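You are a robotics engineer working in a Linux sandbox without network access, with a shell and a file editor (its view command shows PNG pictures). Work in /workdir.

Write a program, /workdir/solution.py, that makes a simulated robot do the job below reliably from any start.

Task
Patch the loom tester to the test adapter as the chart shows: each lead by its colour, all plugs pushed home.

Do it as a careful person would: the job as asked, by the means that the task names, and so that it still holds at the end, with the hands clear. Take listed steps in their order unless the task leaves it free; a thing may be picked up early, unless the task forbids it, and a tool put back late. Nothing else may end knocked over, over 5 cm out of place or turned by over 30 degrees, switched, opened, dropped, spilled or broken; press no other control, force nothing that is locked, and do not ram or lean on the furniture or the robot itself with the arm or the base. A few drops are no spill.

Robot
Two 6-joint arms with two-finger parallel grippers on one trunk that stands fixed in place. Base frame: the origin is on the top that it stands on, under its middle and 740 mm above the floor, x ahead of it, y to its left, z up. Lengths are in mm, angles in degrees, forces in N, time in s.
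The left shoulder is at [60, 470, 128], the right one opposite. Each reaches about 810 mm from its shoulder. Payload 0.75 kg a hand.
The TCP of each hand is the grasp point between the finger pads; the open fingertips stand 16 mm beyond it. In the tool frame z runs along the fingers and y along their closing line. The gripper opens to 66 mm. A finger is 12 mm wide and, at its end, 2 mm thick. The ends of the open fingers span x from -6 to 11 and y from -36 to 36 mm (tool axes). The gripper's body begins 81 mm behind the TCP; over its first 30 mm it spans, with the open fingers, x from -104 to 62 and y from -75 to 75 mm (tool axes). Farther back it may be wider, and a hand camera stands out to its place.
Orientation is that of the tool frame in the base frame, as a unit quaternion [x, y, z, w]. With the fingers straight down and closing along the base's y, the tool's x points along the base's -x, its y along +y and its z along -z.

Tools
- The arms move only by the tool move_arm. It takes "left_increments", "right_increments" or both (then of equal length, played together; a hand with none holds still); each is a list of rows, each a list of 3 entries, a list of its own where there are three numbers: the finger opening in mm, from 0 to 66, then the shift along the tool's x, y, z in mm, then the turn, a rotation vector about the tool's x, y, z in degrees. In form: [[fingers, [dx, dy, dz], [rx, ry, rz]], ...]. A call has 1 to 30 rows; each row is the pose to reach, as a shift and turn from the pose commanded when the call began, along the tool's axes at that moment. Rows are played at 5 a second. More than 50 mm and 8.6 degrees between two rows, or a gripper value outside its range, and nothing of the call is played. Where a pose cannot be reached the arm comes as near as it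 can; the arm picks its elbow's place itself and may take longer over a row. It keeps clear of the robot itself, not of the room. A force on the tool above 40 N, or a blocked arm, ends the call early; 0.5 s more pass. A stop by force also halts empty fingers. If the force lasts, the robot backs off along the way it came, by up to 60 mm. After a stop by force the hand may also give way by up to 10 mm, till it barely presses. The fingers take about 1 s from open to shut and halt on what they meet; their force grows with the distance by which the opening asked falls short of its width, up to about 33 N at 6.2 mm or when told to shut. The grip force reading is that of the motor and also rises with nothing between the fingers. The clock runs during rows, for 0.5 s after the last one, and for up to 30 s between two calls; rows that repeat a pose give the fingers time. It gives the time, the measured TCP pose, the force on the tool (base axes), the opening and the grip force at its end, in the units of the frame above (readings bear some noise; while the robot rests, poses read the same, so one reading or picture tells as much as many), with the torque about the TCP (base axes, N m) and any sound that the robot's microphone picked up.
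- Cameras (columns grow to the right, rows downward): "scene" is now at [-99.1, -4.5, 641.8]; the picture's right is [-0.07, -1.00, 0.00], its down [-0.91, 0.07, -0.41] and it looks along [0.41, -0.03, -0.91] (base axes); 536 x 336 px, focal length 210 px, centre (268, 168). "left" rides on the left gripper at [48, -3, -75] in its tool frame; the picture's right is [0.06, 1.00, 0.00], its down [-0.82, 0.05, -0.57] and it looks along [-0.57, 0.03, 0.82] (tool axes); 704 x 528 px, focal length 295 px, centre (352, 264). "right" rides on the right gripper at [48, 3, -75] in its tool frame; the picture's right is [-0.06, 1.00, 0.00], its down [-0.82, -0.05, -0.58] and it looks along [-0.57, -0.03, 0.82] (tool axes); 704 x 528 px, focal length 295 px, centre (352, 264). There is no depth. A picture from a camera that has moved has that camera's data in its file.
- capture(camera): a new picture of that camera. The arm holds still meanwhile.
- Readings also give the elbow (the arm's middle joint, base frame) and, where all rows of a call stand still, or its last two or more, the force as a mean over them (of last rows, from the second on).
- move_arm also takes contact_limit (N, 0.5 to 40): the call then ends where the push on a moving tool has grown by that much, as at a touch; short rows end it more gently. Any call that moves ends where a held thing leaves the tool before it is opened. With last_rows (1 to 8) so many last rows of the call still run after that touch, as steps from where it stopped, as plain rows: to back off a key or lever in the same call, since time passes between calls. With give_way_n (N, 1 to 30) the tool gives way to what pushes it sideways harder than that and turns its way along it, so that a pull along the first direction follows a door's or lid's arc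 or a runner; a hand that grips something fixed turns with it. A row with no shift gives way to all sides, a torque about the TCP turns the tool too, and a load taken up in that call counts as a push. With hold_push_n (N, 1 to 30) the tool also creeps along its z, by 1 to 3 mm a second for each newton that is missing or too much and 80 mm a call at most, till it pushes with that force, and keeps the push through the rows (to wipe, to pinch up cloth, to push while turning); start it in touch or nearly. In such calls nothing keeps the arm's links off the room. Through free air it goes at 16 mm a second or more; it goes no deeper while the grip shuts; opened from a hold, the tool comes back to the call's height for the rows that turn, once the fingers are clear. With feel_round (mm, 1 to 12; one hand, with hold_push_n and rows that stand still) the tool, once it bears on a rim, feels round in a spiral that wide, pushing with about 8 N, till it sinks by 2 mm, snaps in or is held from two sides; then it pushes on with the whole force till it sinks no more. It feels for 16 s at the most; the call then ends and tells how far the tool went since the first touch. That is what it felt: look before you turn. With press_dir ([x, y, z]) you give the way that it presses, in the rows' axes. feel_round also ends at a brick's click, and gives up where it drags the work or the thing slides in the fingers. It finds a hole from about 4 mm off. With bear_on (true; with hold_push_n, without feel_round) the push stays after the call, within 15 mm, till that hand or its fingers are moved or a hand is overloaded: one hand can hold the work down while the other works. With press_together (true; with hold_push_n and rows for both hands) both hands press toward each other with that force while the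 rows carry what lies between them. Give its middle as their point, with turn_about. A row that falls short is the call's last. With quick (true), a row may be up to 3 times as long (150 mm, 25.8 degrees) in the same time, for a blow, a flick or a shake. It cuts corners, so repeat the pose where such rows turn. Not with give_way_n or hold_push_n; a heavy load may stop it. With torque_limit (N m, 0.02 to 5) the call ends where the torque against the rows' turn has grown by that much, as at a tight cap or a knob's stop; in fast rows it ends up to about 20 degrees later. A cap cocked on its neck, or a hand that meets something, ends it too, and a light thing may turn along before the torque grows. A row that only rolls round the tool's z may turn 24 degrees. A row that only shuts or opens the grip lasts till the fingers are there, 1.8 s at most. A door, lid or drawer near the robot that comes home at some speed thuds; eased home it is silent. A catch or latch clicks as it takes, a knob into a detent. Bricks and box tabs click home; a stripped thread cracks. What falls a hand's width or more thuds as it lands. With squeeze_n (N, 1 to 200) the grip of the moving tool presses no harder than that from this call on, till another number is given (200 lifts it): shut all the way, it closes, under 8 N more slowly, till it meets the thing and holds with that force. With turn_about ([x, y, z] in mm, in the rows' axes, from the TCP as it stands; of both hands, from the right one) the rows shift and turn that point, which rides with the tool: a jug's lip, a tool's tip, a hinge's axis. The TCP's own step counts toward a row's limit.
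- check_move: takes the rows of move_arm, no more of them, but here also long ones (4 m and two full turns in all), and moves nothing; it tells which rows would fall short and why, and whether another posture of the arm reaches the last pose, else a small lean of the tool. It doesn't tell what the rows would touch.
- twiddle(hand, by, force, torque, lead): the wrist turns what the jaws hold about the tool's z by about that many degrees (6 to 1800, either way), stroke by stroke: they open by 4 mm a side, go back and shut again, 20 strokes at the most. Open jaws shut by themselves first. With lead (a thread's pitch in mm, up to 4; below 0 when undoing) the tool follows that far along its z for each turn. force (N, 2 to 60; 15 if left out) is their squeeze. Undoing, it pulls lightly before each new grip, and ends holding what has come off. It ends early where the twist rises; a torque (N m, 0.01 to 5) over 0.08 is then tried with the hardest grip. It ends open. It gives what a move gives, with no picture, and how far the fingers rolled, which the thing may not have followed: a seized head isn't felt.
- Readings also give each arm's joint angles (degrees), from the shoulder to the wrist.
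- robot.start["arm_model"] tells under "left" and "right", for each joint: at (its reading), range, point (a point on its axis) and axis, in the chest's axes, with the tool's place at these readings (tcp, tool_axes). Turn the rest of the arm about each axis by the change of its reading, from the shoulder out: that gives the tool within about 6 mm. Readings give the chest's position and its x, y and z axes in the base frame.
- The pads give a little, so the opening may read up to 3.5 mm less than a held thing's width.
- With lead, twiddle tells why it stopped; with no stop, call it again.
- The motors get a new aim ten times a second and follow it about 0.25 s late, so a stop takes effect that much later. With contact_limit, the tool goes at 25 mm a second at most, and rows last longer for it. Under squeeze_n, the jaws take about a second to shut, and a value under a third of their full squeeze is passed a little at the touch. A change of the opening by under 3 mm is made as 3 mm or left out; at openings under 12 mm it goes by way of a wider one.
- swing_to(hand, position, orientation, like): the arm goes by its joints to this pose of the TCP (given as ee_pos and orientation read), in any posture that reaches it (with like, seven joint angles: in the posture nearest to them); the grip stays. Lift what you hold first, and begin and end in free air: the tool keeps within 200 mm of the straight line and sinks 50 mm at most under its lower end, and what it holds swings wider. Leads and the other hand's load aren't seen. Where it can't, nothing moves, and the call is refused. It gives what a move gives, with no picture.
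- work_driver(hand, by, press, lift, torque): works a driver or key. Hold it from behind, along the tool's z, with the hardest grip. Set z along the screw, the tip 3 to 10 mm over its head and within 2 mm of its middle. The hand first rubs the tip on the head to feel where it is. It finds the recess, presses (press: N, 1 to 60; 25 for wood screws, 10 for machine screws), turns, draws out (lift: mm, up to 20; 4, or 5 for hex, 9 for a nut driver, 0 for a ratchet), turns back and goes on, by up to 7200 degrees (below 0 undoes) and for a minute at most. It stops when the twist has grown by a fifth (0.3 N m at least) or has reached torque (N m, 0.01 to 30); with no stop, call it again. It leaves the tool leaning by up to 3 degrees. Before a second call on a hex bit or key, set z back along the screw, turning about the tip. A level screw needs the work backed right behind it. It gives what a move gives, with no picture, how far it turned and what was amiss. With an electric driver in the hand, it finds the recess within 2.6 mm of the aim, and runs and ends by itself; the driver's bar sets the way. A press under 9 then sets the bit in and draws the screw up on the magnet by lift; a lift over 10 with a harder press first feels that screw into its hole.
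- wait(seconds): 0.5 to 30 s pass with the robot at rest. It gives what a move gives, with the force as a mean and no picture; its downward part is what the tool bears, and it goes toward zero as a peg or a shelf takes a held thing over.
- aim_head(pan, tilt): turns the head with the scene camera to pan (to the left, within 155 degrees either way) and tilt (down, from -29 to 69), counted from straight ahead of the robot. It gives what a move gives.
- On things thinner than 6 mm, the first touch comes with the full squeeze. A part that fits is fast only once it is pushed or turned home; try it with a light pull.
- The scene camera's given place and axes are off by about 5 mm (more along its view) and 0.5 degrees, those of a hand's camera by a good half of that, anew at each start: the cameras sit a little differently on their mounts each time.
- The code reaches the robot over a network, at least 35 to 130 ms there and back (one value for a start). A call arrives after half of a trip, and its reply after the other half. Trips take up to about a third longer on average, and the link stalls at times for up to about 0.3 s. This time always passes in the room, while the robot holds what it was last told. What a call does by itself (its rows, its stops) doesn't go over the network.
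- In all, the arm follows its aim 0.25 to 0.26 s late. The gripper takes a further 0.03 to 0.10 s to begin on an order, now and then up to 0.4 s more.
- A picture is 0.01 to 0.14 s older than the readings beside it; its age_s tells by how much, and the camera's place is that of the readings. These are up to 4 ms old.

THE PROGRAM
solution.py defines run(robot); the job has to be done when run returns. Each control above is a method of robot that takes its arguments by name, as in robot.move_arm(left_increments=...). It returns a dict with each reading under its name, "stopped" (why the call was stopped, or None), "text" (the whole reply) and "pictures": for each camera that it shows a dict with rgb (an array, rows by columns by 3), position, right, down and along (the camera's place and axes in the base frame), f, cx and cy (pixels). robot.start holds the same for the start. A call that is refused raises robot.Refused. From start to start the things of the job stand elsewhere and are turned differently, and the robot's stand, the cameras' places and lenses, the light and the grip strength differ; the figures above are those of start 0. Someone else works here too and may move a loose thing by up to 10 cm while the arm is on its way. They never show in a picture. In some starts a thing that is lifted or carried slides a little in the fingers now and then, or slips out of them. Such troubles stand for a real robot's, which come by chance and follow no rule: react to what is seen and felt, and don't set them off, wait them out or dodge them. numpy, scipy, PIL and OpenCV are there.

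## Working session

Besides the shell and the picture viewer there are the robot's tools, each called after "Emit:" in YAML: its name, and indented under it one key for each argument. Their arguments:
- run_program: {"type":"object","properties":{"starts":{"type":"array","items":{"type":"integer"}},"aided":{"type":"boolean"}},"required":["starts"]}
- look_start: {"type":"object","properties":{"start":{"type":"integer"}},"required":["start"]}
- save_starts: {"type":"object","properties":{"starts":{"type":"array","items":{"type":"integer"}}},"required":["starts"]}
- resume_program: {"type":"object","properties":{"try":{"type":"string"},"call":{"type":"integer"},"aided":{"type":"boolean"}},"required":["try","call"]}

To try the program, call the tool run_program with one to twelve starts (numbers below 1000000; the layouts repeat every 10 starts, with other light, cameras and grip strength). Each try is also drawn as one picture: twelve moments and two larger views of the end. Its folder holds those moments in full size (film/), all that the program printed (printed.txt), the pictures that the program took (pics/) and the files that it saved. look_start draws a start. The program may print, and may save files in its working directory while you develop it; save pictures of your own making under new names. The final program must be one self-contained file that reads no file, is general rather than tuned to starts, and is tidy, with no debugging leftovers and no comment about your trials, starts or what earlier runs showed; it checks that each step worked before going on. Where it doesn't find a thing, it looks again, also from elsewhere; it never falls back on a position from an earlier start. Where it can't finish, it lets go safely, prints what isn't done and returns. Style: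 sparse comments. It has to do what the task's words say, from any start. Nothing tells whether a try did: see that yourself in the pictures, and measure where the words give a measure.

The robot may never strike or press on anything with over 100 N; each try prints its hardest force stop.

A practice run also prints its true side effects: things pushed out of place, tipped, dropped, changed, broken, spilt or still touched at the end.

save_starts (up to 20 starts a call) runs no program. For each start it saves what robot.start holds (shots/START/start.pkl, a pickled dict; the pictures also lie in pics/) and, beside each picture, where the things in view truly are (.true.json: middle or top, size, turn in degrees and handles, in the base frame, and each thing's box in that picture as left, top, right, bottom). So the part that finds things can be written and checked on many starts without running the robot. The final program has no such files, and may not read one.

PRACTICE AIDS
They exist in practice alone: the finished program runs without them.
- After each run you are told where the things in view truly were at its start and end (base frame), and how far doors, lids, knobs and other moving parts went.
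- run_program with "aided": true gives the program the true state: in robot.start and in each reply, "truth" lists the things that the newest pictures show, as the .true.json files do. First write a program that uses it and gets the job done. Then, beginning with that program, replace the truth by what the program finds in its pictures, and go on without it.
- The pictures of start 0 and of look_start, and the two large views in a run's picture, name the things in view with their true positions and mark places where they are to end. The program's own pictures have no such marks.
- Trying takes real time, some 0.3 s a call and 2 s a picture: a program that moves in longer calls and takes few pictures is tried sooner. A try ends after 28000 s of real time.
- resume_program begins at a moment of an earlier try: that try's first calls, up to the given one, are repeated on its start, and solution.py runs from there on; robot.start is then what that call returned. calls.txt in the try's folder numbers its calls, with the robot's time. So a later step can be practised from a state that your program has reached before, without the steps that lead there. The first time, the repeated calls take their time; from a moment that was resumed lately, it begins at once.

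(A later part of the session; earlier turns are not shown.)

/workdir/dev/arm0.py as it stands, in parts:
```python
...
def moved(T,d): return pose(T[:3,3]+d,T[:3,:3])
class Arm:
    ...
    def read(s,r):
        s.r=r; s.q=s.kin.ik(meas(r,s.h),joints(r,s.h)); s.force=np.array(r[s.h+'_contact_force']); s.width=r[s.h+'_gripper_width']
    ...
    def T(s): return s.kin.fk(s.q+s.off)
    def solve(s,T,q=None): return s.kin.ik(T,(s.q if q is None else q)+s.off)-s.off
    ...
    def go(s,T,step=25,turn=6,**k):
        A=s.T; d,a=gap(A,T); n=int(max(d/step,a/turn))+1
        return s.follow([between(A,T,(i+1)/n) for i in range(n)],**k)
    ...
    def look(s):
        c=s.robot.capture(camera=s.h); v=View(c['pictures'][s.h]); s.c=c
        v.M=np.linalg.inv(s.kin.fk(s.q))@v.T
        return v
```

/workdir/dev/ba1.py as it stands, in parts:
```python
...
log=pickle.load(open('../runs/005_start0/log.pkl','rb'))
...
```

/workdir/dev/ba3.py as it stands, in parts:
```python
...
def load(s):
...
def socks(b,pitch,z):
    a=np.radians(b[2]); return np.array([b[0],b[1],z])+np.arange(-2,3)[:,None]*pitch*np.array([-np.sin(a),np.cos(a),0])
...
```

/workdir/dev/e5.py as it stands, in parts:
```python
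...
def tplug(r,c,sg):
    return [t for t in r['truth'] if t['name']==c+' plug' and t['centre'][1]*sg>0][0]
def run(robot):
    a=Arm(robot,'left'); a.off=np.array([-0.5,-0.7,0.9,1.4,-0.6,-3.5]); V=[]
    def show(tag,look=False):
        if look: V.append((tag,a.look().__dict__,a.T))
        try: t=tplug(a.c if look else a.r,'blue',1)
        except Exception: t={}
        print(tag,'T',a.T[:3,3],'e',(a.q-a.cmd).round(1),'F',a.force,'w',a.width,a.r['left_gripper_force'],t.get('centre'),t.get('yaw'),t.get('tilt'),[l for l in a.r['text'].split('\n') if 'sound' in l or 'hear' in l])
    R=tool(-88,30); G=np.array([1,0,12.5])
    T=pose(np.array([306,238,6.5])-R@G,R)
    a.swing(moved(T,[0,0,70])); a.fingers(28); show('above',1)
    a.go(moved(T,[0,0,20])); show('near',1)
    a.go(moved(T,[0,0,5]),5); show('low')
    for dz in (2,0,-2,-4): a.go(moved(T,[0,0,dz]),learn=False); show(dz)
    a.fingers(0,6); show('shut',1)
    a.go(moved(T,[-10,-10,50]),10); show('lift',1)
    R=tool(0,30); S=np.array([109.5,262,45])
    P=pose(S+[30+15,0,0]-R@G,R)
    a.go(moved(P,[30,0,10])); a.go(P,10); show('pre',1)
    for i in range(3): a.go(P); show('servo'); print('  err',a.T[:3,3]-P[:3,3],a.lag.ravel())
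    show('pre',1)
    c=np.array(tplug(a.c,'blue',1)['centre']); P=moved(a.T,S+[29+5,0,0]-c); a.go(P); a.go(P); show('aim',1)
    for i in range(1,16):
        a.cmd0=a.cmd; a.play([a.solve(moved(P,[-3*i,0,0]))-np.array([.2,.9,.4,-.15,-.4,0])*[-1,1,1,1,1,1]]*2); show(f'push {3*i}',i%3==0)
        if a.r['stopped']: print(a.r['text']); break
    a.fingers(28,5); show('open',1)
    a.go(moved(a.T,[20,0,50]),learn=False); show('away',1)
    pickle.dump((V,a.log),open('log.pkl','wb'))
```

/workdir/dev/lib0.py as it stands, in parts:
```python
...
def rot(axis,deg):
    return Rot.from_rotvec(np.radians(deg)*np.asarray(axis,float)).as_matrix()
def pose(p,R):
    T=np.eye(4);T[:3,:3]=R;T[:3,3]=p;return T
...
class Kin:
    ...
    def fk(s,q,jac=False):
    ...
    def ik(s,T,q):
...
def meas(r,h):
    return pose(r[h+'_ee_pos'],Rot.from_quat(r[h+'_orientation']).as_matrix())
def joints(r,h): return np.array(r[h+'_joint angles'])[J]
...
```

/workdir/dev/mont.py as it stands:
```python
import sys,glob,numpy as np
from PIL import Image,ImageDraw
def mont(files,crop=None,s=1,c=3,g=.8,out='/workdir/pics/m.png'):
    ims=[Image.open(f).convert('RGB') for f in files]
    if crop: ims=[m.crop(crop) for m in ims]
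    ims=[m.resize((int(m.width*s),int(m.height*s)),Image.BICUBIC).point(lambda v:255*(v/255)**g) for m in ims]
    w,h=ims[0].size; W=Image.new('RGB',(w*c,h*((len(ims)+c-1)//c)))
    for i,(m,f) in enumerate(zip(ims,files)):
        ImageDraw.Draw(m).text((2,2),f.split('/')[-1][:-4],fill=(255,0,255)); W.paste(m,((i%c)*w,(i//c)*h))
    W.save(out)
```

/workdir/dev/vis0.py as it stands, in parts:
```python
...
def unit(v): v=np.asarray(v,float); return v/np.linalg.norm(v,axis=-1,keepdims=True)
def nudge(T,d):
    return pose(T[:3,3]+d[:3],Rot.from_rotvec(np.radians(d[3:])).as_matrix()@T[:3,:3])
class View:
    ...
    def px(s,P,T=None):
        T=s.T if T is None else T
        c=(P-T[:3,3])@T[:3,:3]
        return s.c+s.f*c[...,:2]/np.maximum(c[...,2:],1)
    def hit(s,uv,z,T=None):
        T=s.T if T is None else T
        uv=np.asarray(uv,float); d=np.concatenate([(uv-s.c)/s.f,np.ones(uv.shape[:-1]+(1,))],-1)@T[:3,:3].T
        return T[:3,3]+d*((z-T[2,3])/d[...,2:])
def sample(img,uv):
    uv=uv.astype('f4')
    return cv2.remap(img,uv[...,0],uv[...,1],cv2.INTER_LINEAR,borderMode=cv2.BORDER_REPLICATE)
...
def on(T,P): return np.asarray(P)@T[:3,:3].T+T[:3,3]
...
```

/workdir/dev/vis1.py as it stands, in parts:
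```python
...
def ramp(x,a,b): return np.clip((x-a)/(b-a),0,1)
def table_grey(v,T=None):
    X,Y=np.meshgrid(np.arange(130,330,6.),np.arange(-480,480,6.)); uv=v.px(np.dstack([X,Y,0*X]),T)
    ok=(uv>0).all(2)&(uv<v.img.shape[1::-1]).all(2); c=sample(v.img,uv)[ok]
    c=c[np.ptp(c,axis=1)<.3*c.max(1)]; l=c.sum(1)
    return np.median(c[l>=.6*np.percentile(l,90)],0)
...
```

Emit:
run_program:
  starts: [0]
  aided: true

```text
start 0: the program ran to its end; ended at 42 s after 48 calls; force stops 0; side effects: none; picture: runs/007_start0/film.png
truly, at the start (base frame, mm): red patch lead middle [161.0, -136.0, 2.0]; red plug middle [208.0, -428.0, 7.0], turned 179.0 degrees; yellow patch lead middle [137.0, -54.0, 3.0]; yellow plug middle [129.0, -352.0, 6.0], turned -2.0 degrees; yellow plug middle [148.0, 245.0, 6.0], turned 178.0 degrees; green patch lead middle [187.0, -85.0, 4.0]; green plug middle [161.0, -382.0, 6.0], turned -9.0 degrees; green plug middle [207.0, 213.0, 7.0], turned 161.0 degrees; blue patch lead middle [313.0, -60.0, 2.0]; blue plug middle [320.0, -359.0, 7.0], turned 0.0 degrees; blue plug middle [306.0, 239.0, 7.0], turned -178.0 degrees; black patch lead middle [206.0, 58.0, 2.0]; black plug middle [248.0, -238.0, 7.0], turned -170.0 degrees; black plug middle [163.0, 354.0, 7.0], turned 8.0 degrees
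truly, at the end (base frame, mm): red patch lead middle [161.0, -136.0, 2.0]; red plug middle [208.0, -428.0, 7.0], turned 179.0 degrees; red plug middle [121.0, 160.0, 7.0], turned 9.0 degrees; yellow patch lead middle [137.0, -54.0, 3.0]; yellow plug middle [129.0, -352.0, 6.0], turned -2.0 degrees; yellow plug middle [148.0, 245.0, 6.0], turned 178.0 degrees; green patch lead middle [187.0, -85.0, 4.0]; green plug middle [161.0, -382.0, 6.0], turned -9.0 degrees; green plug middle [207.0, 213.0, 7.0], turned 161.0 degrees; blue patch lead middle [273.0, 47.0, 10.0]; blue plug middle [317.0, -243.0, 7.0], turned -179.0 degrees; blue plug middle [123.0, 260.0, 45.0], turned 90.0 degrees; black patch lead middle [206.0, 58.0, 2.0]; black plug middle [248.0, -238.0, 7.0], turned -170.0 degrees; black plug middle [163.0, 354.0, 7.0], turned 8.0 degrees
3 -0.2  0.5] [-0.  -0.   0.  -0.2 -0.4 -0.   0.3  1.6  0.6  0.1  0.   0.3]
pre T [161.9 261.8  55.8] e [ 0.3  0.7  0.3 -0.2 -0.1 -0.1] F [-2.1  2.2 -2.1] w 11.4 33.0 [153.0, 261.0, 47.0] 35.0 91 []
aim T [152.5 262.   54.5] e [ 0.2  1.7 -0.4 -0.2  0.2  0.2] F [ 4.6 -6.6 -4.4] w 11.4 33.1 [144.0, 261.0, 46.0] 53.0 91 []
push 3 T [150.6 261.5  54.6] e [-0.2  1.   0.1 -0.2 -0.3  0. ] F [ 2.5 -1.6 -4.2] w 11.4 33.5 [142.0, 260.0, 46.0] 43.0 91 []
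push 6 T [148.5 261.6  54.3] e [-0.3  1.4 -0.3 -0.3  0.1  0. ] F [ 7.4 -6.7 -4.2] w 11.4 32.6 [140.0, 260.0, 46.0] 24.0 91 []
push 9 T [146.5 261.6  53.7] e [-0.6  1.7 -0.4 -0.3  0.2 -0.3] F [10.1 -9.3 -4.4] w 11.4 33.0 [138.0, 261.0, 45.0] 19.0 91 []
push 12 T [144.  261.5  53.1] e [-0.6  1.7 -0.4 -0.4 -0.  -0.1] F [ 12.2 -10.   -6.8] w 11.4 33.1 [135.0, 260.0, 45.0] 30.0 91 []
push 15 T [142.3 261.9  53.3] e [-0.8  1.5 -0.3 -0.5 -0.3 -0.1] F [ 14.3 -10.   -6.2] w 11.4 32.8 [134.0, 260.0, 45.0] 61.0 90 []
push 18 T [138.1 261.5  53.3] e [-0.5  1.6 -0.4 -0.5 -0.2  0. ] F [ 13.5 -10.7  -6.5] w 11.4 32.7 [130.0, 260.0, 45.0] 43.0 90 []
push 21 T [136.9 261.6  53.6] e [-0.8  1.5 -0.4 -0.6 -0.2 -0.1] F [15.9 -9.2 -5.3] w 11.4 32.5 [129.0, 260.0, 45.0] 80.0 90 []
push 24 T [136.2 261.8  53.5] e [-1.1  1.4 -0.4 -0.9 -0.5 -0.2] F [18.3 -8.4 -2.6] w 11.4 33.0 [128.0, 260.0, 45.0] 115.0 90 []
push 27 T [133.7 261.5  53.6] e [-1.1  1.4 -0.5 -1.  -0.5 -0.2] F [19.5 -9.4 -1.9] w 11.4 33.1 [125.0, 260.0, 45.0] 122.0 90 []
push 30 T [131.4 261.7  53.8] e [-1.2  1.3 -0.5 -1.1 -0.6 -0.3] F [22.3 -6.8  0.6] w 11.4 33.1 [123.0, 260.0, 45.0] 120.0 90 ['heard: snap']
push 33 T [131.4 261.7  53.8] e [-1.7  1.3 -0.7 -1.3 -0.6 -0.7] F [25.1 -6.6 -2.7] w 11.4 33.4 [123.0, 260.0, 45.0] 122.0 89 []
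push 36 T [131.2 261.7  53.9] e [-1.9  1.1 -0.7 -1.7 -1.  -0.5] F [30.6 -8.  -3. ] w 11.4 33.3 [123.0, 260.0, 45.0] 120.0 89 []
push 39 T [131.  261.7  53.8] e [-2.3  1.1 -0.8 -2.  -1.2 -0.7] F [32.3 -5.8 -0.1] w 11.4 32.2 [123.0, 260.0, 45.0] 106.0 90 []
push 42 T [130.  261.5  53.7] e [-2.4  1.3 -1.1 -2.5 -1.1 -0.6] F [35.3 -5.8 -3.2] w 11.4 32.6 [123.0, 260.0, 45.0] 90.0 90 []
push 45 T [127.8 261.6  53.7] e [-2.5  1.1 -1.1 -2.6 -1.3 -0.6] F [35.  -6.9 -1.2] w 11.4 33.1 [123.0, 260.0, 45.0] 90.0 90 []
open T [124.8 256.5  54.1] e [-2.   1.  -0.9 -1.1 -2.1 -1. ] F [ 28.1 -12.6  -7.5] w 25.8 0.0 [123.0, 260.0, 45.0] 90.0 90 []
away T [145.1 255.9 105. ] e [ 0.3  1.7  0.5  0.1 -0.3 -0.4] F [-0.2 -1.5 -9.1] w 27.4 0.2 [123.0, 260.0, 45.0] 90.0 90 []
```

```bash
cd /workdir/runs/007_start0; head -22 printed.txt; ls pics/*left.png | tr '\n' ' '; python3 - <<'E'
import sys,glob; sys.path.append('/workdir/dev')
from mont import mont
f=sorted(glob.glob('pics/*left.png'))[1:]
mont(f[:12],crop=(232,20,472,330),s=1.5,c=4)
E
```

```text
above T [305.  230.6  81.1] e [ 0.   2.2 -0.1  0.1  0.2  0. ] F [  7.1 -10.6  -3.1] w 28.1 0.1 [306.0, 239.0, 7.0] -178.0 90 []
near T [305.7 230.9  38.5] e [-0.1  0.2 -0.5  0.2  0.8 -0.2] F [ 0.2 -2.4  6.1] w 28.1 0.0 [306.0, 239.0, 7.0] -178.0 90 []
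low T [305.9 231.5  21.8] e [-0.1 -0.1 -0.1  0.2  0.2 -0.2] F [ 1.2 -2.7  5.8] w 28.1 0.1 [306.0, 239.0, 7.0] -178.0 90 []
2 T [307.3 230.3  18.3] e [-0.1  0.2  0.5  0.1  0.3 -0. ] F [-7.  10.3  3.9] w 28.1 0.1 [306.0, 239.0, 7.0] -178.0 90 []
0 T [305.9 230.3  16.8] e [-0.   0.9 -0.2 -0.1  0.2 -0. ] F [ 5.  -5.7  0.7] w 28.1 0.1 [306.0, 239.0, 7.0] -178.0 90 []
-2 T [306.3 230.2  16.4] e [-0.  -0.2 -0.3  0.3  0.5 -0.3] F [-1.1 -0.9  9.6] w 27.7 0.0 [306.0, 239.0, 7.0] -178.0 90 []
-4 T [306.2 230.   16.2] e [ 0.1 -0.4 -0.3  0.2  0.7 -0.2] F [ 0.6 -5.8 18.3] w 27.4 0.1 [306.0, 239.0, 7.0] -178.0 90 []
shut T [306.2 229.9  16.3] e [ 0.2 -0.5 -0.2  0.1  0.6 -0.2] F [-1.4 -2.9 17.6] w 11.4 33.5 [306.0, 239.0, 7.0] 178.0 90 []
lift T [294.3 219.7  65.3] e [ 0.1  2.2  0.6 -0.1 -0.3  0.4] F [-0.2  1.2 -7.4] w 11.4 32.8 [294.0, 229.0, 56.0] -40.0 91 []
pre T [161.8 262.1  56.4] e [-0.2  1.4  0.1 -0.1 -0.1  0.1] F [ 8.7 -8.1 -3.4] w 11.4 32.8 [153.0, 261.0, 48.0] 49.0 91 []
servo T [161.1 262.1  55.4] e [ 0.1 -0.   0.6  0.  -0.4  0.2] F [-6.9  7.6  0.3] w 11.4 33.4 [153.0, 261.0, 47.0] 36.0 91 []
  err [-0.5  0.1  0.1] [-0.  -0.   0.  -0.2 -0.4 -0.   0.2  1.6  0.6  0.1  0.   0.3]
servo T [161.2 262.1  55.4] e [ 0.4  0.7  0.3 -0.3 -0.2 -0.1] F [-1.2 -0.4 -2.5] w 11.4 32.8 [153.0, 261.0, 47.0] 32.0 91 []
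  err [-0.4  0.1  0.1] [-0.  -0.   0.  -0.3 -0.4 -0.   0.3  1.6  0.6  0.1  0.   0.3]
servo T [161.9 261.8  55.8] e [ 0.3  0.7  0.3 -0.2 -0.1 -0.1] F [-2.1  2.2 -2.1] w 11.4 33.0 [153.0, 261.0, 47.0] 36.0 91 []
  err [ 0.3 -0.2  0.5] [-0.  -0.   0.  -0.2 -0.4 -0.   0.3  1.6  0.6  0.1  0.   0.3]
pre T [161.9 261.8  55.8] e [ 0.3  0.7  0.3 -0.2 -0.1 -0.1] F [-2.1  2.2 -2.1] w 11.4 33.0 [153.0, 261.0, 47.0] 35.0 91 []
aim T [152.5 262.   54.5] e [ 0.2  1.7 -0.4 -0.2  0.2  0.2] F [ 4.6 -6.6 -4.4] w 11.4 33.1 [144.0, 261.0, 46.0] 53.0 91 []
push 3 T [150.6 261.5  54.6] e [-0.2  1.   0.1 -0.2 -0.3  0. ] F [ 2.5 -1.6 -4.2] w 11.4 33.5 [142.0, 260.0, 46.0] 43.0 91 []
push 6 T [148.5 261.6  54.3] e [-0.3  1.4 -0.3 -0.3  0.1  0. ] F [ 7.4 -6.7 -4.2] w 11.4 32.6 [140.0, 260.0, 46.0] 24.0 91 []
push 9 T [146.5 261.6  53.7] e [-0.6  1.7 -0.4 -0.3  0.2 -0.3] F [10.1 -9.3 -4.4] w 11.4 33.0 [138.0, 261.0, 45.0] 19.0 91 []
push 12 T [144.  261.5  53.1] e [-0.6  1.7 -0.4 -0.4 -0.  -0.1] F [ 12.2 -10.   -6.8] w 11.4 33.1 [135.0, 260.0, 45.0] 30.0 91 []
pics/000_left.png pics/003_left.png pics/005_left.png pics/014_left.png pics/016_left.png pics/020_left.png pics/024_left.png pics/028_left.png pics/032_left.png pics/037_left.png pics/041_left.png pics/046_left.png pics/050_left.png pics/053_left.png pics/055_left.png 
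```

View /workdir/pics/m.png

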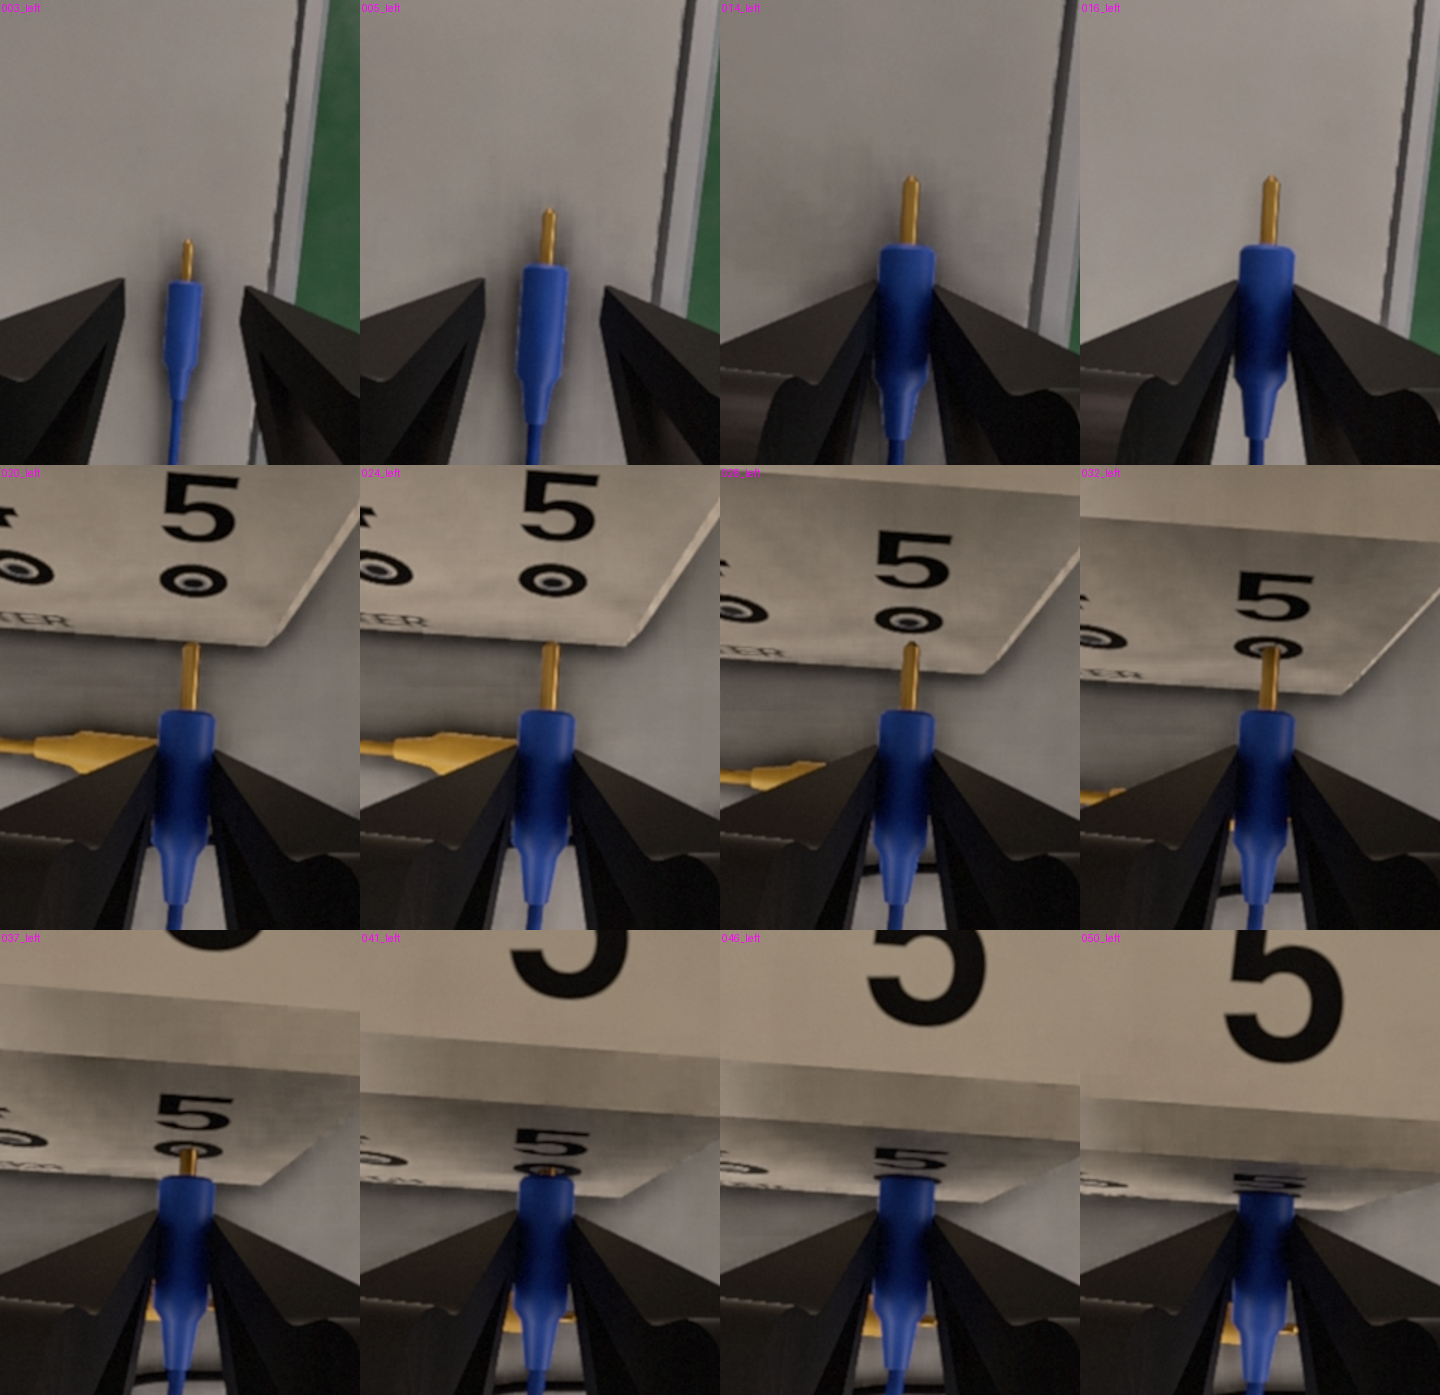

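View /workdir/runs/007_start0/film/11_42s.png

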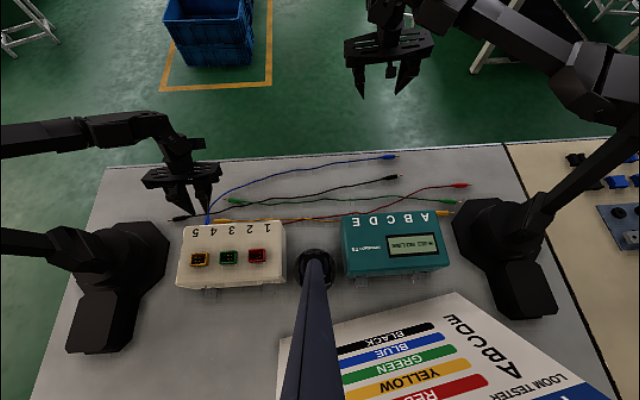

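```bash
cd /workdir/dev; python3 - <<'E'
s=open('e5.py').read()
s=s.split("    for i in range(3): a.go(P); show('servo')")[0].replace("109.5,262,45","108,260,45").replace(",1)\n",")\n").replace("'blue',1)","'blue',1)")
s+='''
    a.look()
    c=np.array(tplug(a.c,'blue',1)['centre']); P0=moved(a.T,S+[29+4,0,0]-c)
    for dy,dz in ((0,0),(0,2),(0,-2),(0,3),(0,-3),(0,4.5),(0,-4.5),(2,0),(3,0),(4.5,0),(-3,0)):
        P=moved(P0,[0,dy,dz]); a.go(moved(P,[8,0,0])); a.go(P,3); a.go(P); show(f'aim {dy} {dz}',1)
        a.go(moved(P,[-5,0,0]),2,learn=False); show('  a')
        a.go(moved(P,[-14,0,0]),2,learn=False); show('  b',1)
        a.go(moved(P,[14,0,0]),4,learn=False)
    pickle.dump((V,a.log),open('log.pkl','wb'))
'''
open('e6.py','w').write(s)
E
cat lib0.py vis0.py vis1.py arm0.py e6.py > ../solution.py
```

```text
(no output)
```

Emit:
run_program:
  starts: [0]
  aided: true

```text
start 0: the program ran to its end; ended at 114 s after 101 calls; force stops 0; side effects: lt blue lead b is still touched; picture: runs/008_start0/film.png
truly, at the start (base frame, mm): red patch lead middle [161.0, -136.0, 2.0]; red plug middle [208.0, -428.0, 7.0], turned 179.0 degrees; yellow patch lead middle [137.0, -54.0, 3.0]; yellow plug middle [129.0, -352.0, 6.0], turned -2.0 degrees; yellow plug middle [148.0, 245.0, 6.0], turned 178.0 degrees; green patch lead middle [187.0, -85.0, 4.0]; green plug middle [161.0, -382.0, 6.0], turned -9.0 degrees; green plug middle [207.0, 213.0, 7.0], turned 161.0 degrees; blue patch lead middle [313.0, -60.0, 2.0]; blue plug middle [320.0, -359.0, 7.0], turned 0.0 degrees; blue plug middle [306.0, 239.0, 7.0], turned -178.0 degrees; black patch lead middle [206.0, 58.0, 2.0]; black plug middle [248.0, -238.0, 7.0], turned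 -170.0 degrees; black plug middle [163.0, 354.0, 7.0], turned 8.0 degrees
truly, at the end (base frame, mm): red patch lead middle [161.0, -136.0, 2.0]; red plug middle [208.0, -428.0, 7.0], turned 179.0 degrees; red plug middle [121.0, 160.0, 7.0], turned 9.0 degrees; yellow patch lead middle [137.0, -54.0, 3.0]; yellow plug middle [129.0, -352.0, 6.0], turned -2.0 degrees; yellow plug middle [148.0, 245.0, 6.0], turned 178.0 degrees; green patch lead middle [187.0, -85.0, 4.0]; green plug middle [161.0, -382.0, 6.0], turned -9.0 degrees; green plug middle [207.0, 213.0, 7.0], turned 161.0 degrees; blue patch lead middle [288.0, 48.0, 11.0]; blue plug middle [317.0, -244.0, 7.0], turned -178.0 degrees; blue plug middle [155.0, 256.0, 45.0], turned 131.0 degrees; black patch lead middle [206.0, 58.0, 2.0]; black plug middle [248.0, -238.0, 7.0], turned -170.0 degrees; black plug middle [163.0, 354.0, 7.0], turned 8.0 degrees
-0.6 -0.1  0. ] F [12.8 -6.7 -1.9] w 11.4 33.3 None None None []
  b T [146.6 261.2  58.3] e [-1.5  0.9 -0.6 -1.3 -0.9 -0.2] F [26.4 -4.9  3.7] w 11.4 33.3 None None None []
aim 0 -3 T [149.4 261.   51.1] e [-0.1  1.7 -0.3 -0.2  0.1  0. ] F [ 8.3 -8.4 -4.3] w 11.4 32.5 None None None []
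  a T [146.9 262.2  50.9] e [-0.7  1.4 -0.1 -0.6 -0.3 -0.4] F [12.2 -4.4 -2.2] w 11.4 32.6 None None None []
  b T [146.8 262.3  52. ] e [-1.4  1.1 -0.7 -1.9 -0.7 -0.4] F [27.7 -3.6  0.2] w 11.4 33.0 None None None []
aim 0 4.5 T [147.9 261.3  58.1] e [ 0.1  0.8 -0.2 -0.1  0.1 -0.1] F [ 4.  -4.7  1.6] w 11.4 33.3 None None None []
  a T [147.  261.3  58.4] e [-0.6  1.8 -0.4 -0.6 -0.1 -0.1] F [13.4 -7.6 -5.3] w 11.4 32.8 None None None []
  b T [146.8 261.2  59.6] e [-1.5  1.4 -0.9 -1.6 -0.5 -0.2] F [25.6 -4.4 -0.9] w 11.4 32.9 None None None []
aim 0 -4.5 T [149.  259.8  49.7] e [ 0.2  2.   0.5 -0.2 -0.3  0.2] F [ 1.4  0.4 -8.4] w 11.4 32.6 None None None []
  a T [146.9 260.6  50.9] e [-0.1  1.6 -0.1 -0.4 -0.3 -0.1] F [10.6 -7.7 -5.2] w 11.4 33.1 None None None []
  b T [146.6 260.8  52.2] e [-1.2  1.2 -0.5 -1.2 -0.8 -0.2] F [23.8 -4.5  3.1] w 11.4 32.9 None None None []
aim 2 0 T [149.7 263.4  54.7] e [-0.2 -0.2  0.7 -0.1 -0.4 -0. ] F [-3.9  6.   0.4] w 11.4 32.5 None None None []
  a T [146.4 263.   55.4] e [-0.4  1.5 -0.2 -0.4 -0.1 -0. ] F [10.3 -8.3 -3.9] w 11.4 33.4 None None None []
  b T [139.7 261.8  54.7] e [-0.5  1.6 -0.4 -0.6 -0.5  0.3] F [12.4 -6.9 -4.7] w 11.4 33.3 None None None []
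aim 3 0 T [147.8 264.5  53.5] e [ 0.3  0.9  0.  -0.2 -0.   0.1] F [ 4.  -5.6  0.8] w 11.4 33.0 None None None []
  a T [146.5 264.3  54.6] e [-0.3  1.5  0.  -0.5 -0.4 -0.3] F [11.1 -5.1 -4.3] w 11.4 32.8 None None None []
  b T [138.8 262.1  55.2] e [-0.2  1.2 -0.1 -0.4 -0.9  0.4] F [15.9 -9.7 -3.5] w 11.4 32.7 None None None []
aim 4.5 0 T [148.6 265.7  54.1] e [ 0.3 -0.2  0.7 -0.2 -0.5  0. ] F [-5.4  7.9  0.4] w 11.4 33.5 None None None []
  a T [146.9 265.9  54.8] e [-0.3  1.7 -0.3 -0.6 -0.2  0. ] F [12.3 -7.9 -4.2] w 11.4 33.2 None None None []
  b T [146.7 266.2  56.3] e [-1.4  1.1 -0.7 -1.5 -0.7 -0.1] F [23.8 -5.8  0.7] w 11.4 32.7 None None None []
aim -3 0 T [148.4 259.2  53.6] e [ 0.3 -0.2  0.2 -0.4 -0.1  0.1] F [ 2.4 -1.5  5.2] w 11.4 32.8 None None None []
  a T [146.9 257.7  55.1] e [-0.2  1.6 -0.3 -0.7 -0.  -0.3] F [12.2 -6.4 -1.6] w 11.4 32.9 None None None []
  b T [146.6 257.1  56.2] e [-1.2  1.1 -0.6 -1.4 -0.9 -0.4] F [25.1 -4.8  2.1] w 11.4 32.8 None None None []
```

```bash
cd /workdir/runs/008_start0; grep -A2 ^aim printed.txt | sed 's/ e \[[^]]*\]//; s/ w 11[^[]*/ /' | head -24
```

```text
aim 0 0 T [149.  261.1  54.1] F [-0.1  1.  -2.4] []
  a T [145.2 261.2  53.4] F [ 8.7 -8.6 -4.4] []
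  b T [138.6 261.5  53.4] F [11.9 -9.6 -6. ] []
aim 0 2 T [150.  262.4  55.7] F [-3.   2.8 -5.4] []
  a T [147.  261.   56.2] F [13.3 -6.9 -3.8] []
  b T [138.9 261.5  54.7] F [14.1 -8.5 -7.5] []
aim 0 -2 T [148.3 261.6  51. ] F [-6.8  7.5 -0.3] []
  a T [146.1 261.3  53.3] F [ 6.3 -2.1 -4.5] []
  b T [137.7 261.3  54.5] F [12.7 -5.1  0.2] []
aim 0 3 T [149.4 260.9  57.1] F [ 8.3 -9.1 -3.5] []
  a T [147.  260.8  57.7] F [12.8 -6.7 -1.9] []
  b T [146.6 261.2  58.3] F [26.4 -4.9  3.7] []
aim 0 -3 T [149.4 261.   51.1] F [ 8.3 -8.4 -4.3] []
  a T [146.9 262.2  50.9] F [12.2 -4.4 -2.2] []
  b T [146.8 262.3  52. ] F [27.7 -3.6  0.2] []
aim 0 4.5 T [147.9 261.3  58.1] F [ 4.  -4.7  1.6] []
  a T [147.  261.3  58.4] F [13.4 -7.6 -5.3] []
  b T [146.8 261.2  59.6] F [25.6 -4.4 -0.9] []
aim 0 -4.5 T [149.  259.8  49.7] F [ 1.4  0.4 -8.4] []
  a T [146.9 260.6  50.9] F [10.6 -7.7 -5.2] []
  b T [146.6 260.8  52.2] F [23.8 -4.5  3.1] []
aim 2 0 T [149.7 263.4  54.7] F [-3.9  6.   0.4] []
  a T [146.4 263.   55.4] F [10.3 -8.3 -3.9] []
  b T [139.7 261.8  54.7] F [12.4 -6.9 -4.7] []
```

```bash
cd /workdir/dev; cat > g1.py <<'E'
exec(open('ba3.py').read().split("if __name__")[0])
from PIL import Image
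obs,st=load(0)
cal={'left':np.array([-0.5,-0.7,0.9,1.4,-0.6,-3.5,4.5,-0.1,-5.7,0.3,-0.1,0]),'right':np.array([0.9,0.2,-0.6,-4.2,1.7,-0.8,-1.9,1.8,-0.6,0.3,0.1,0])}
ims=[]
for h,sg,k in (('left',1,1),('right',-1,14)):
    o=obs[k]; K=Kin(st,h); q=K.ik(meas(o['r'],h),joints(o['r'],h)); M=np.linalg.inv(K.fk(q))@o['v'].T; T=K.fk(q+cal[h][:6])@nudge(M,cal[h][6:])
    r=least_squares(lambda d:np.r_[(o['v'].px(socks([108,sg*180,0],40,45),nudge(T,d))-o['R5']).ravel()/.3,d/[3,3,3,.3,.3,.3]],np.zeros(6)); T=nudge(T,r.x); print(r.x)
    Y,Z=np.meshgrid(np.arange(-120,120,1/3)+sg*180,np.arange(130,-10,-1/3))
    im=sample(o['v'].rgb,o['v'].px(np.dstack([0*Y+108,Y,Z]),T)); im=(255*(im/255)**.7).astype('u1')
    for z in range(0,130,20): cv2.line(im,(0,(130-z)*3),(720,(130-z)*3),(255,0,255),1)
    for y in (-100,100): cv2.line(im,((y+120)*3,0),((y+120)*3,420),(255,0,255),1)
    ims.append(im)
a=np.hstack(ims)
b=np.hstack([obs[12]['v'].rgb,obs[25]['v'].rgb]); b=cv2.resize(b,(1440,540))
Image.fromarray(np.vstack([a,b])).save('../pics/m.png')
E
python3 g1.py
```

```text
[-1.82 -1.13 -0.54 -0.19  0.04 -0.03]
[-1.26  2.25  0.17 -0.08  0.04 -0.11]
```

View /workdir/pics/m.png

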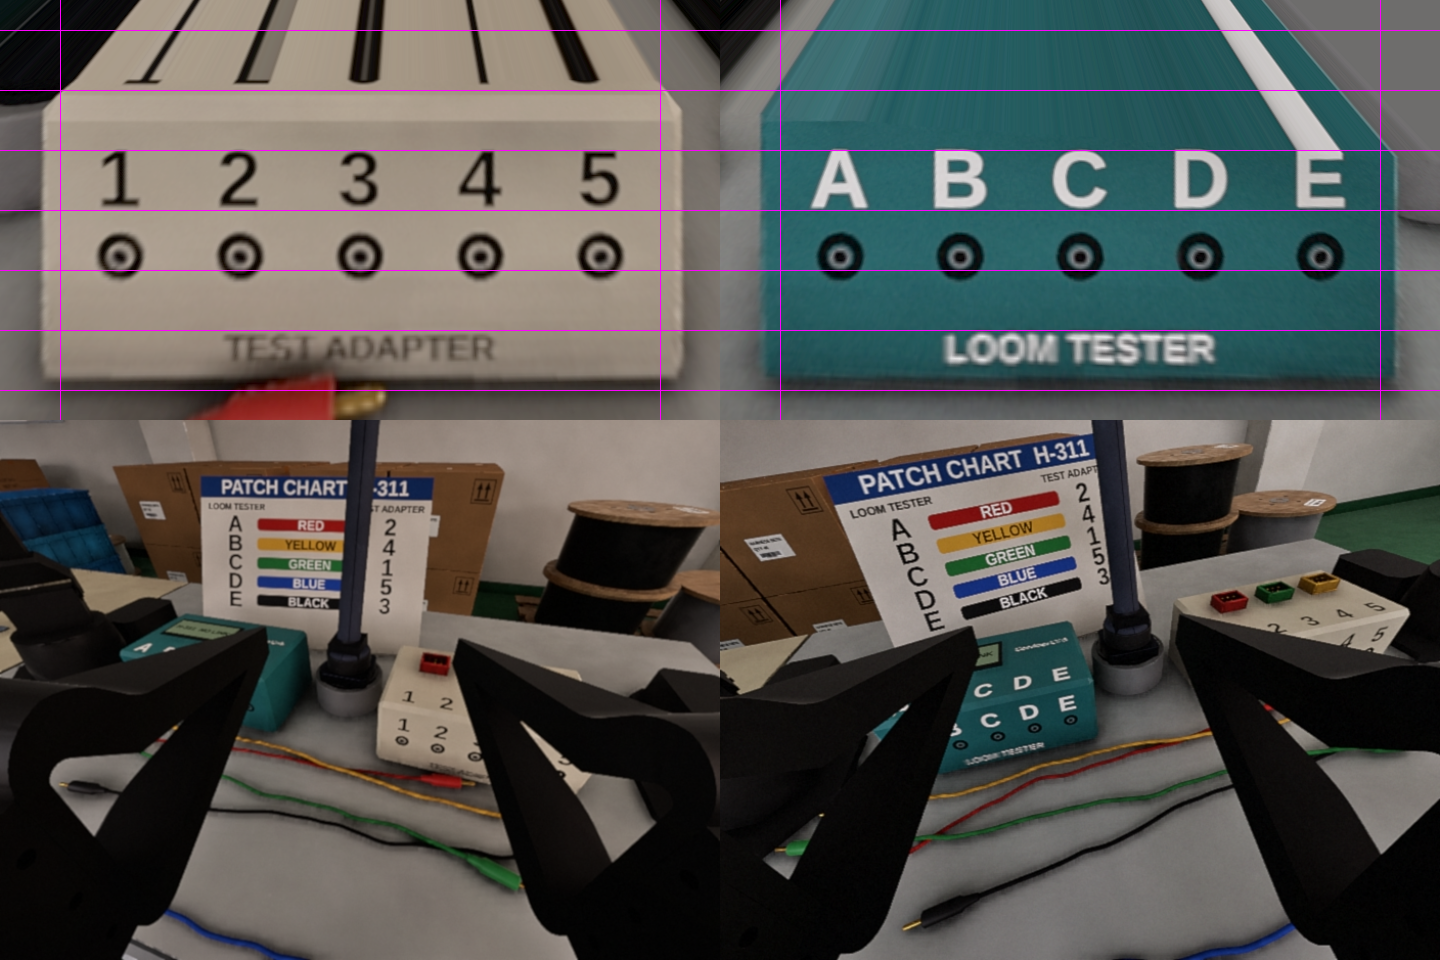

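```bash
cd /workdir/dev; cat > g2.py <<'E'
exec(open('ba3.py').read().split("if __name__")[0])
from PIL import Image
ims=[]
for s in (0,7):
  obs,st=load(s)
  for h in ('left','right'):
    A=np.array([o['v'].img/table_grey(o['v']) for o in obs if o['h']==h]).mean(3)
    for m in (np.percentile(A,80,axis=0),A[4]):
      ims.append(np.hstack([cv2.resize((np.clip(m[175:265,a:a+70],0,1)**.7*255).astype('u1'),None,fx=2.5,fy=2.5,interpolation=cv2.INTER_CUBIC) for a in (215,420)]))
Image.fromarray(np.vstack([np.hstack(ims[:4]),np.hstack(ims[4:])])).save('../pics/m.png')
E
python3 g2.py
```

```text
(no output)
```

View /workdir/pics/m.png

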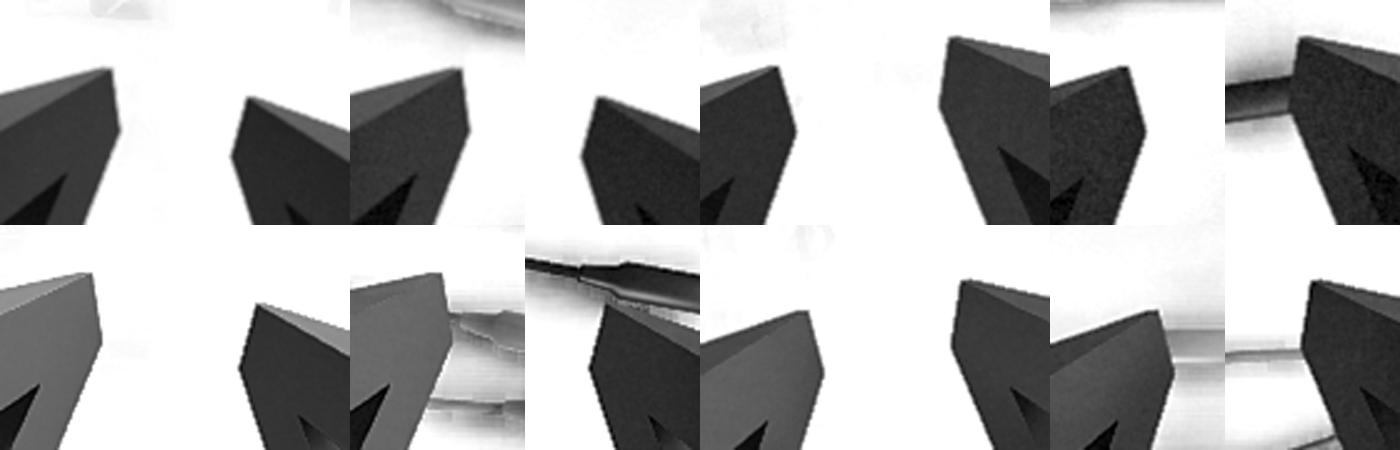

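```bash
cd /workdir/dev; cat > vis2.py <<'E'
PITCH,HEIGHT=40.,45.
def finger_corners(views):
    light=np.percentile([(v.img/v.grey).mean(2) for v in views],80,axis=0).astype('f4')
    v=views[0]; out=[]
    for side in (-1,1):
        u0=np.round(v.px(np.array([1.,33*side,16]),v.M)).astype(int)-45
        part=cv2.resize(light[u0[1]:u0[1]+90,u0[0]:u0[0]+90],None,fx=4,fy=4,interpolation=cv2.INTER_CUBIC)
        n,lab,st,_=cv2.connectedComponentsWithStats(cv2.morphologyEx((part<.58).astype('u1'),cv2.MORPH_OPEN,np.ones((3,3),'u1')))
        pts=(np.argwhere(lab==1+st[1:,4].argmax())[:,::-1]+.5)/4-.5+u0
        for d in ([-.5*side,-.86],[-1.*side,.1]):
            k=pts@d; out.append(pts[k>k.max()-.4].mean(0))
    return np.array(out)
def ring_blobs(v):
    g=cv2.GaussianBlur(v.img.max(2),(0,0),.6); bg=cv2.medianBlur(v.rgb.max(2),51).astype('f4'); out=[]
    cs,hi=cv2.findContours((g<.58*bg).astype('u1'),cv2.RETR_EXTERNAL,cv2.CHAIN_APPROX_NONE)
    for c in cs:
        if 25<len(c)<250:
            (x,y),(a,b),t=cv2.fitEllipse(c); q=(c[:,0]-[x,y])@rot([0,0,1],t)[:2,:2]
            if a>6 and np.abs(np.hypot(q[:,0]/a*2,q[:,1]/b*2)-1).mean()*a/2<.5: out.append((x,y))
    return np.array(out).reshape(-1,2)
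def box_frame(b):
    return pose([b[0],b[1],HEIGHT],rot([0,0,1],b[2]))
SOCKETS=np.c_[np.zeros(5),PITCH*np.arange(-2,3),np.zeros(5)]
def find_row(v,T):
    uv=ring_blobs(v); P=v.hit(uv,HEIGHT,T); best=None
    for i in range(len(P)):
        for j in range(len(P)):
            d=P[j]-P[i]
            if d[1]>0 and 130<np.linalg.norm(d)<195 and abs(d[0])<.5*d[1]:
                D=np.linalg.norm(P[None]-(P[i]+np.linspace(0,1,5)[:,None]*d)[:,None],axis=2); e=D.min(1).max()
                if e<5 and (best is None or e<best[0]): best=e,D.argmin(1)
    return None if best is None else uv[best[1]]
RING=(7.5,4.)
def ring_edges(v,T,B,which,reach,hide=None):
    a=np.linspace(0,2*np.pi,48,endpoint=False); u=np.c_[0*a,np.cos(a),np.sin(a)]; tang=np.c_[0*a,-np.sin(a),np.cos(a)]
    P=np.vstack([on(B,SOCKETS[k]+r*u) for k in which for r in RING]); sg=np.tile(np.repeat([1.,-1],48),len(which))
    q=v.px(P,T); N=unit((v.px(P+.05*np.tile(tang@B[:3,:3].T,(2*len(which),1)),T)-q)[:,::-1]*[1,-1])
    N*=(np.sign((N*(q-np.repeat(v.px(on(B,SOCKETS[list(which)]),T),96,0))).sum(1))*sg)[:,None]
    t=np.arange(-reach-.5,reach+.51,.5); s=sample(v.img.max(2),q[:,None]+N[:,None]*t[:,None])
    g=s[:,2:]-s[:,:-2]; t=t[1:-1]; i=np.clip(g.argmax(1),1,len(t)-2); r=np.arange(len(q)); a,b,c=g[r,i-1],g[r,i],g[r,i+1]
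    off=t[i]+.5*np.clip(.5*(a-c)/np.minimum(a-2*b+c,-1e-6),-1,1)
    w=ramp(b,2,8)*((q>3).all(1)&(q<np.array(v.img.shape[1::-1])-4).all(1))
    return P,N,q+N*off[:,None],w,sg
def fit_rings(v,T0,B,which,sigma=(3,3,2,.3,.3,.3)):
    a=np.linspace(0,2*np.pi,24,endpoint=False); u=np.c_[0*a,np.cos(a),np.sin(a)]
    P=np.vstack([on(B,SOCKETS[k]+r*u) for k in which for r in (5.7,9.5)]); w=np.tile(np.repeat([-1.,1],24),len(which))
    L=np.log(cv2.GaussianBlur(v.img.max(2),(0,0),.7)+12); g=np.arange(-7,7.1,.5)
    D=np.array([[x,y,0] for x in g for y in g]); S=sample(L,v.px(P[None]-D[:,None],T0))@w/len(w)*2
    T0=moved(T0,D[(S-.002*(D**2).sum(1)).argmax()]); sigma=np.r_[sigma,.4]; d=np.zeros(7)
    for reach in (2,1.5,1.5):
        P,N,goal,w,sg=ring_edges(v,nudge(T0,d[:6]),B,which,reach)
        def res(e): return ((v.px(P,nudge(T0,e[:6]))-goal)*N).sum(1)+e[6]
        for _ in range(4):
            r=res(d); Jm=np.array([(res(d+.01*e)-r)/.01 for e in np.eye(7)]).T; W=w/(1+(r/.4)**2)
            d=d-np.linalg.solve(Jm.T@(Jm*W[:,None])+np.diag(sigma**-2.),Jm.T@(W*r)+d/sigma**2)
    good=((np.abs(res(d))<.6)*w).reshape(len(which),-1).mean(1)
    return nudge(T0,d[:6]),good,d,res(d),sg,w
E
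cat > g3.py <<'E'
exec(open('ba3.py').read().split("if __name__")[0]+open('arm0.py').read()+open('vis2.py').read())
for s in (0,4,7,9):
  obs,st=load(s)
  for h in ('left','right'):
    K=Kin(st,h); V=[]
    for o in obs:
        if o['h']==h:
            v=o['v']; v.grey=table_grey(v); v.q=K.ik(meas(o['r'],h),joints(o['r'],h)); v.M=np.linalg.inv(K.fk(v.q))@v.T; V.append(v)
    c=finger_corners(V[:7]); v=V[0]; d=np.c_[(c-v.c)/v.f,np.ones(4)]@v.M[:3,:3].T; y=np.array([-33,-33,33,33])
    t=(66/(d[2:,1]/d[2:,2]-d[:2,1]/d[:2,2])); P=v.M[:3,3]+d/d[:,2:]*np.r_[t,t][:,None]
    print(s,h,v.M[:3,3],round(v.f),'front',(P[0]+P[2])/2,'rear',(P[1]+P[3])/2,[find_row(v,v.T) is not None for v in V[:5]])
E
python3 g3.py
```

```text
0 left [ 47.3   -2.76 -74.7 ] 295 front [ 4.51  1.16 20.16] rear [-5.33  1.31 20.41] [True, True, True, False, True]
0 right [ 46.9    2.44 -75.28] 295 front [10.37 -1.3  15.21] rear [ 0.48 -1.5  15.42] [True, True, False, False, False]
4 left [ 47.35  -2.3  -74.5 ] 295 front [14.89  0.04 13.45] rear [ 5.07  0.09 13.42] [True, True, True, False, False]
4 right [ 47.47   2.82 -74.05] 295 front [10.24  1.41 15.44] rear [ 0.33  1.38 15.57] [True, True, True, False, True]
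7 left [ 47.19  -2.69 -74.55] 295 front [ 9.01 -0.06 16.37] rear [-0.94  0.01 16.58] [True, True, True, False, True]
7 right [ 46.78   2.08 -74.28] 295 front [ 6.95  0.73 18.24] rear [-2.81  0.62 18.41] [True, True, True, False, True]
9 left [ 47.34  -2.73 -74.52] 295 front [ 6.18 -1.21 12.4 ] rear [-3.48 -1.2  12.49] [True, True, True, False, True]
9 right [ 46.88   2.51 -74.46] 295 front [12.35  0.24 14.63] rear [ 2.48  0.15 15.14] [True, True, False, False, False]
```

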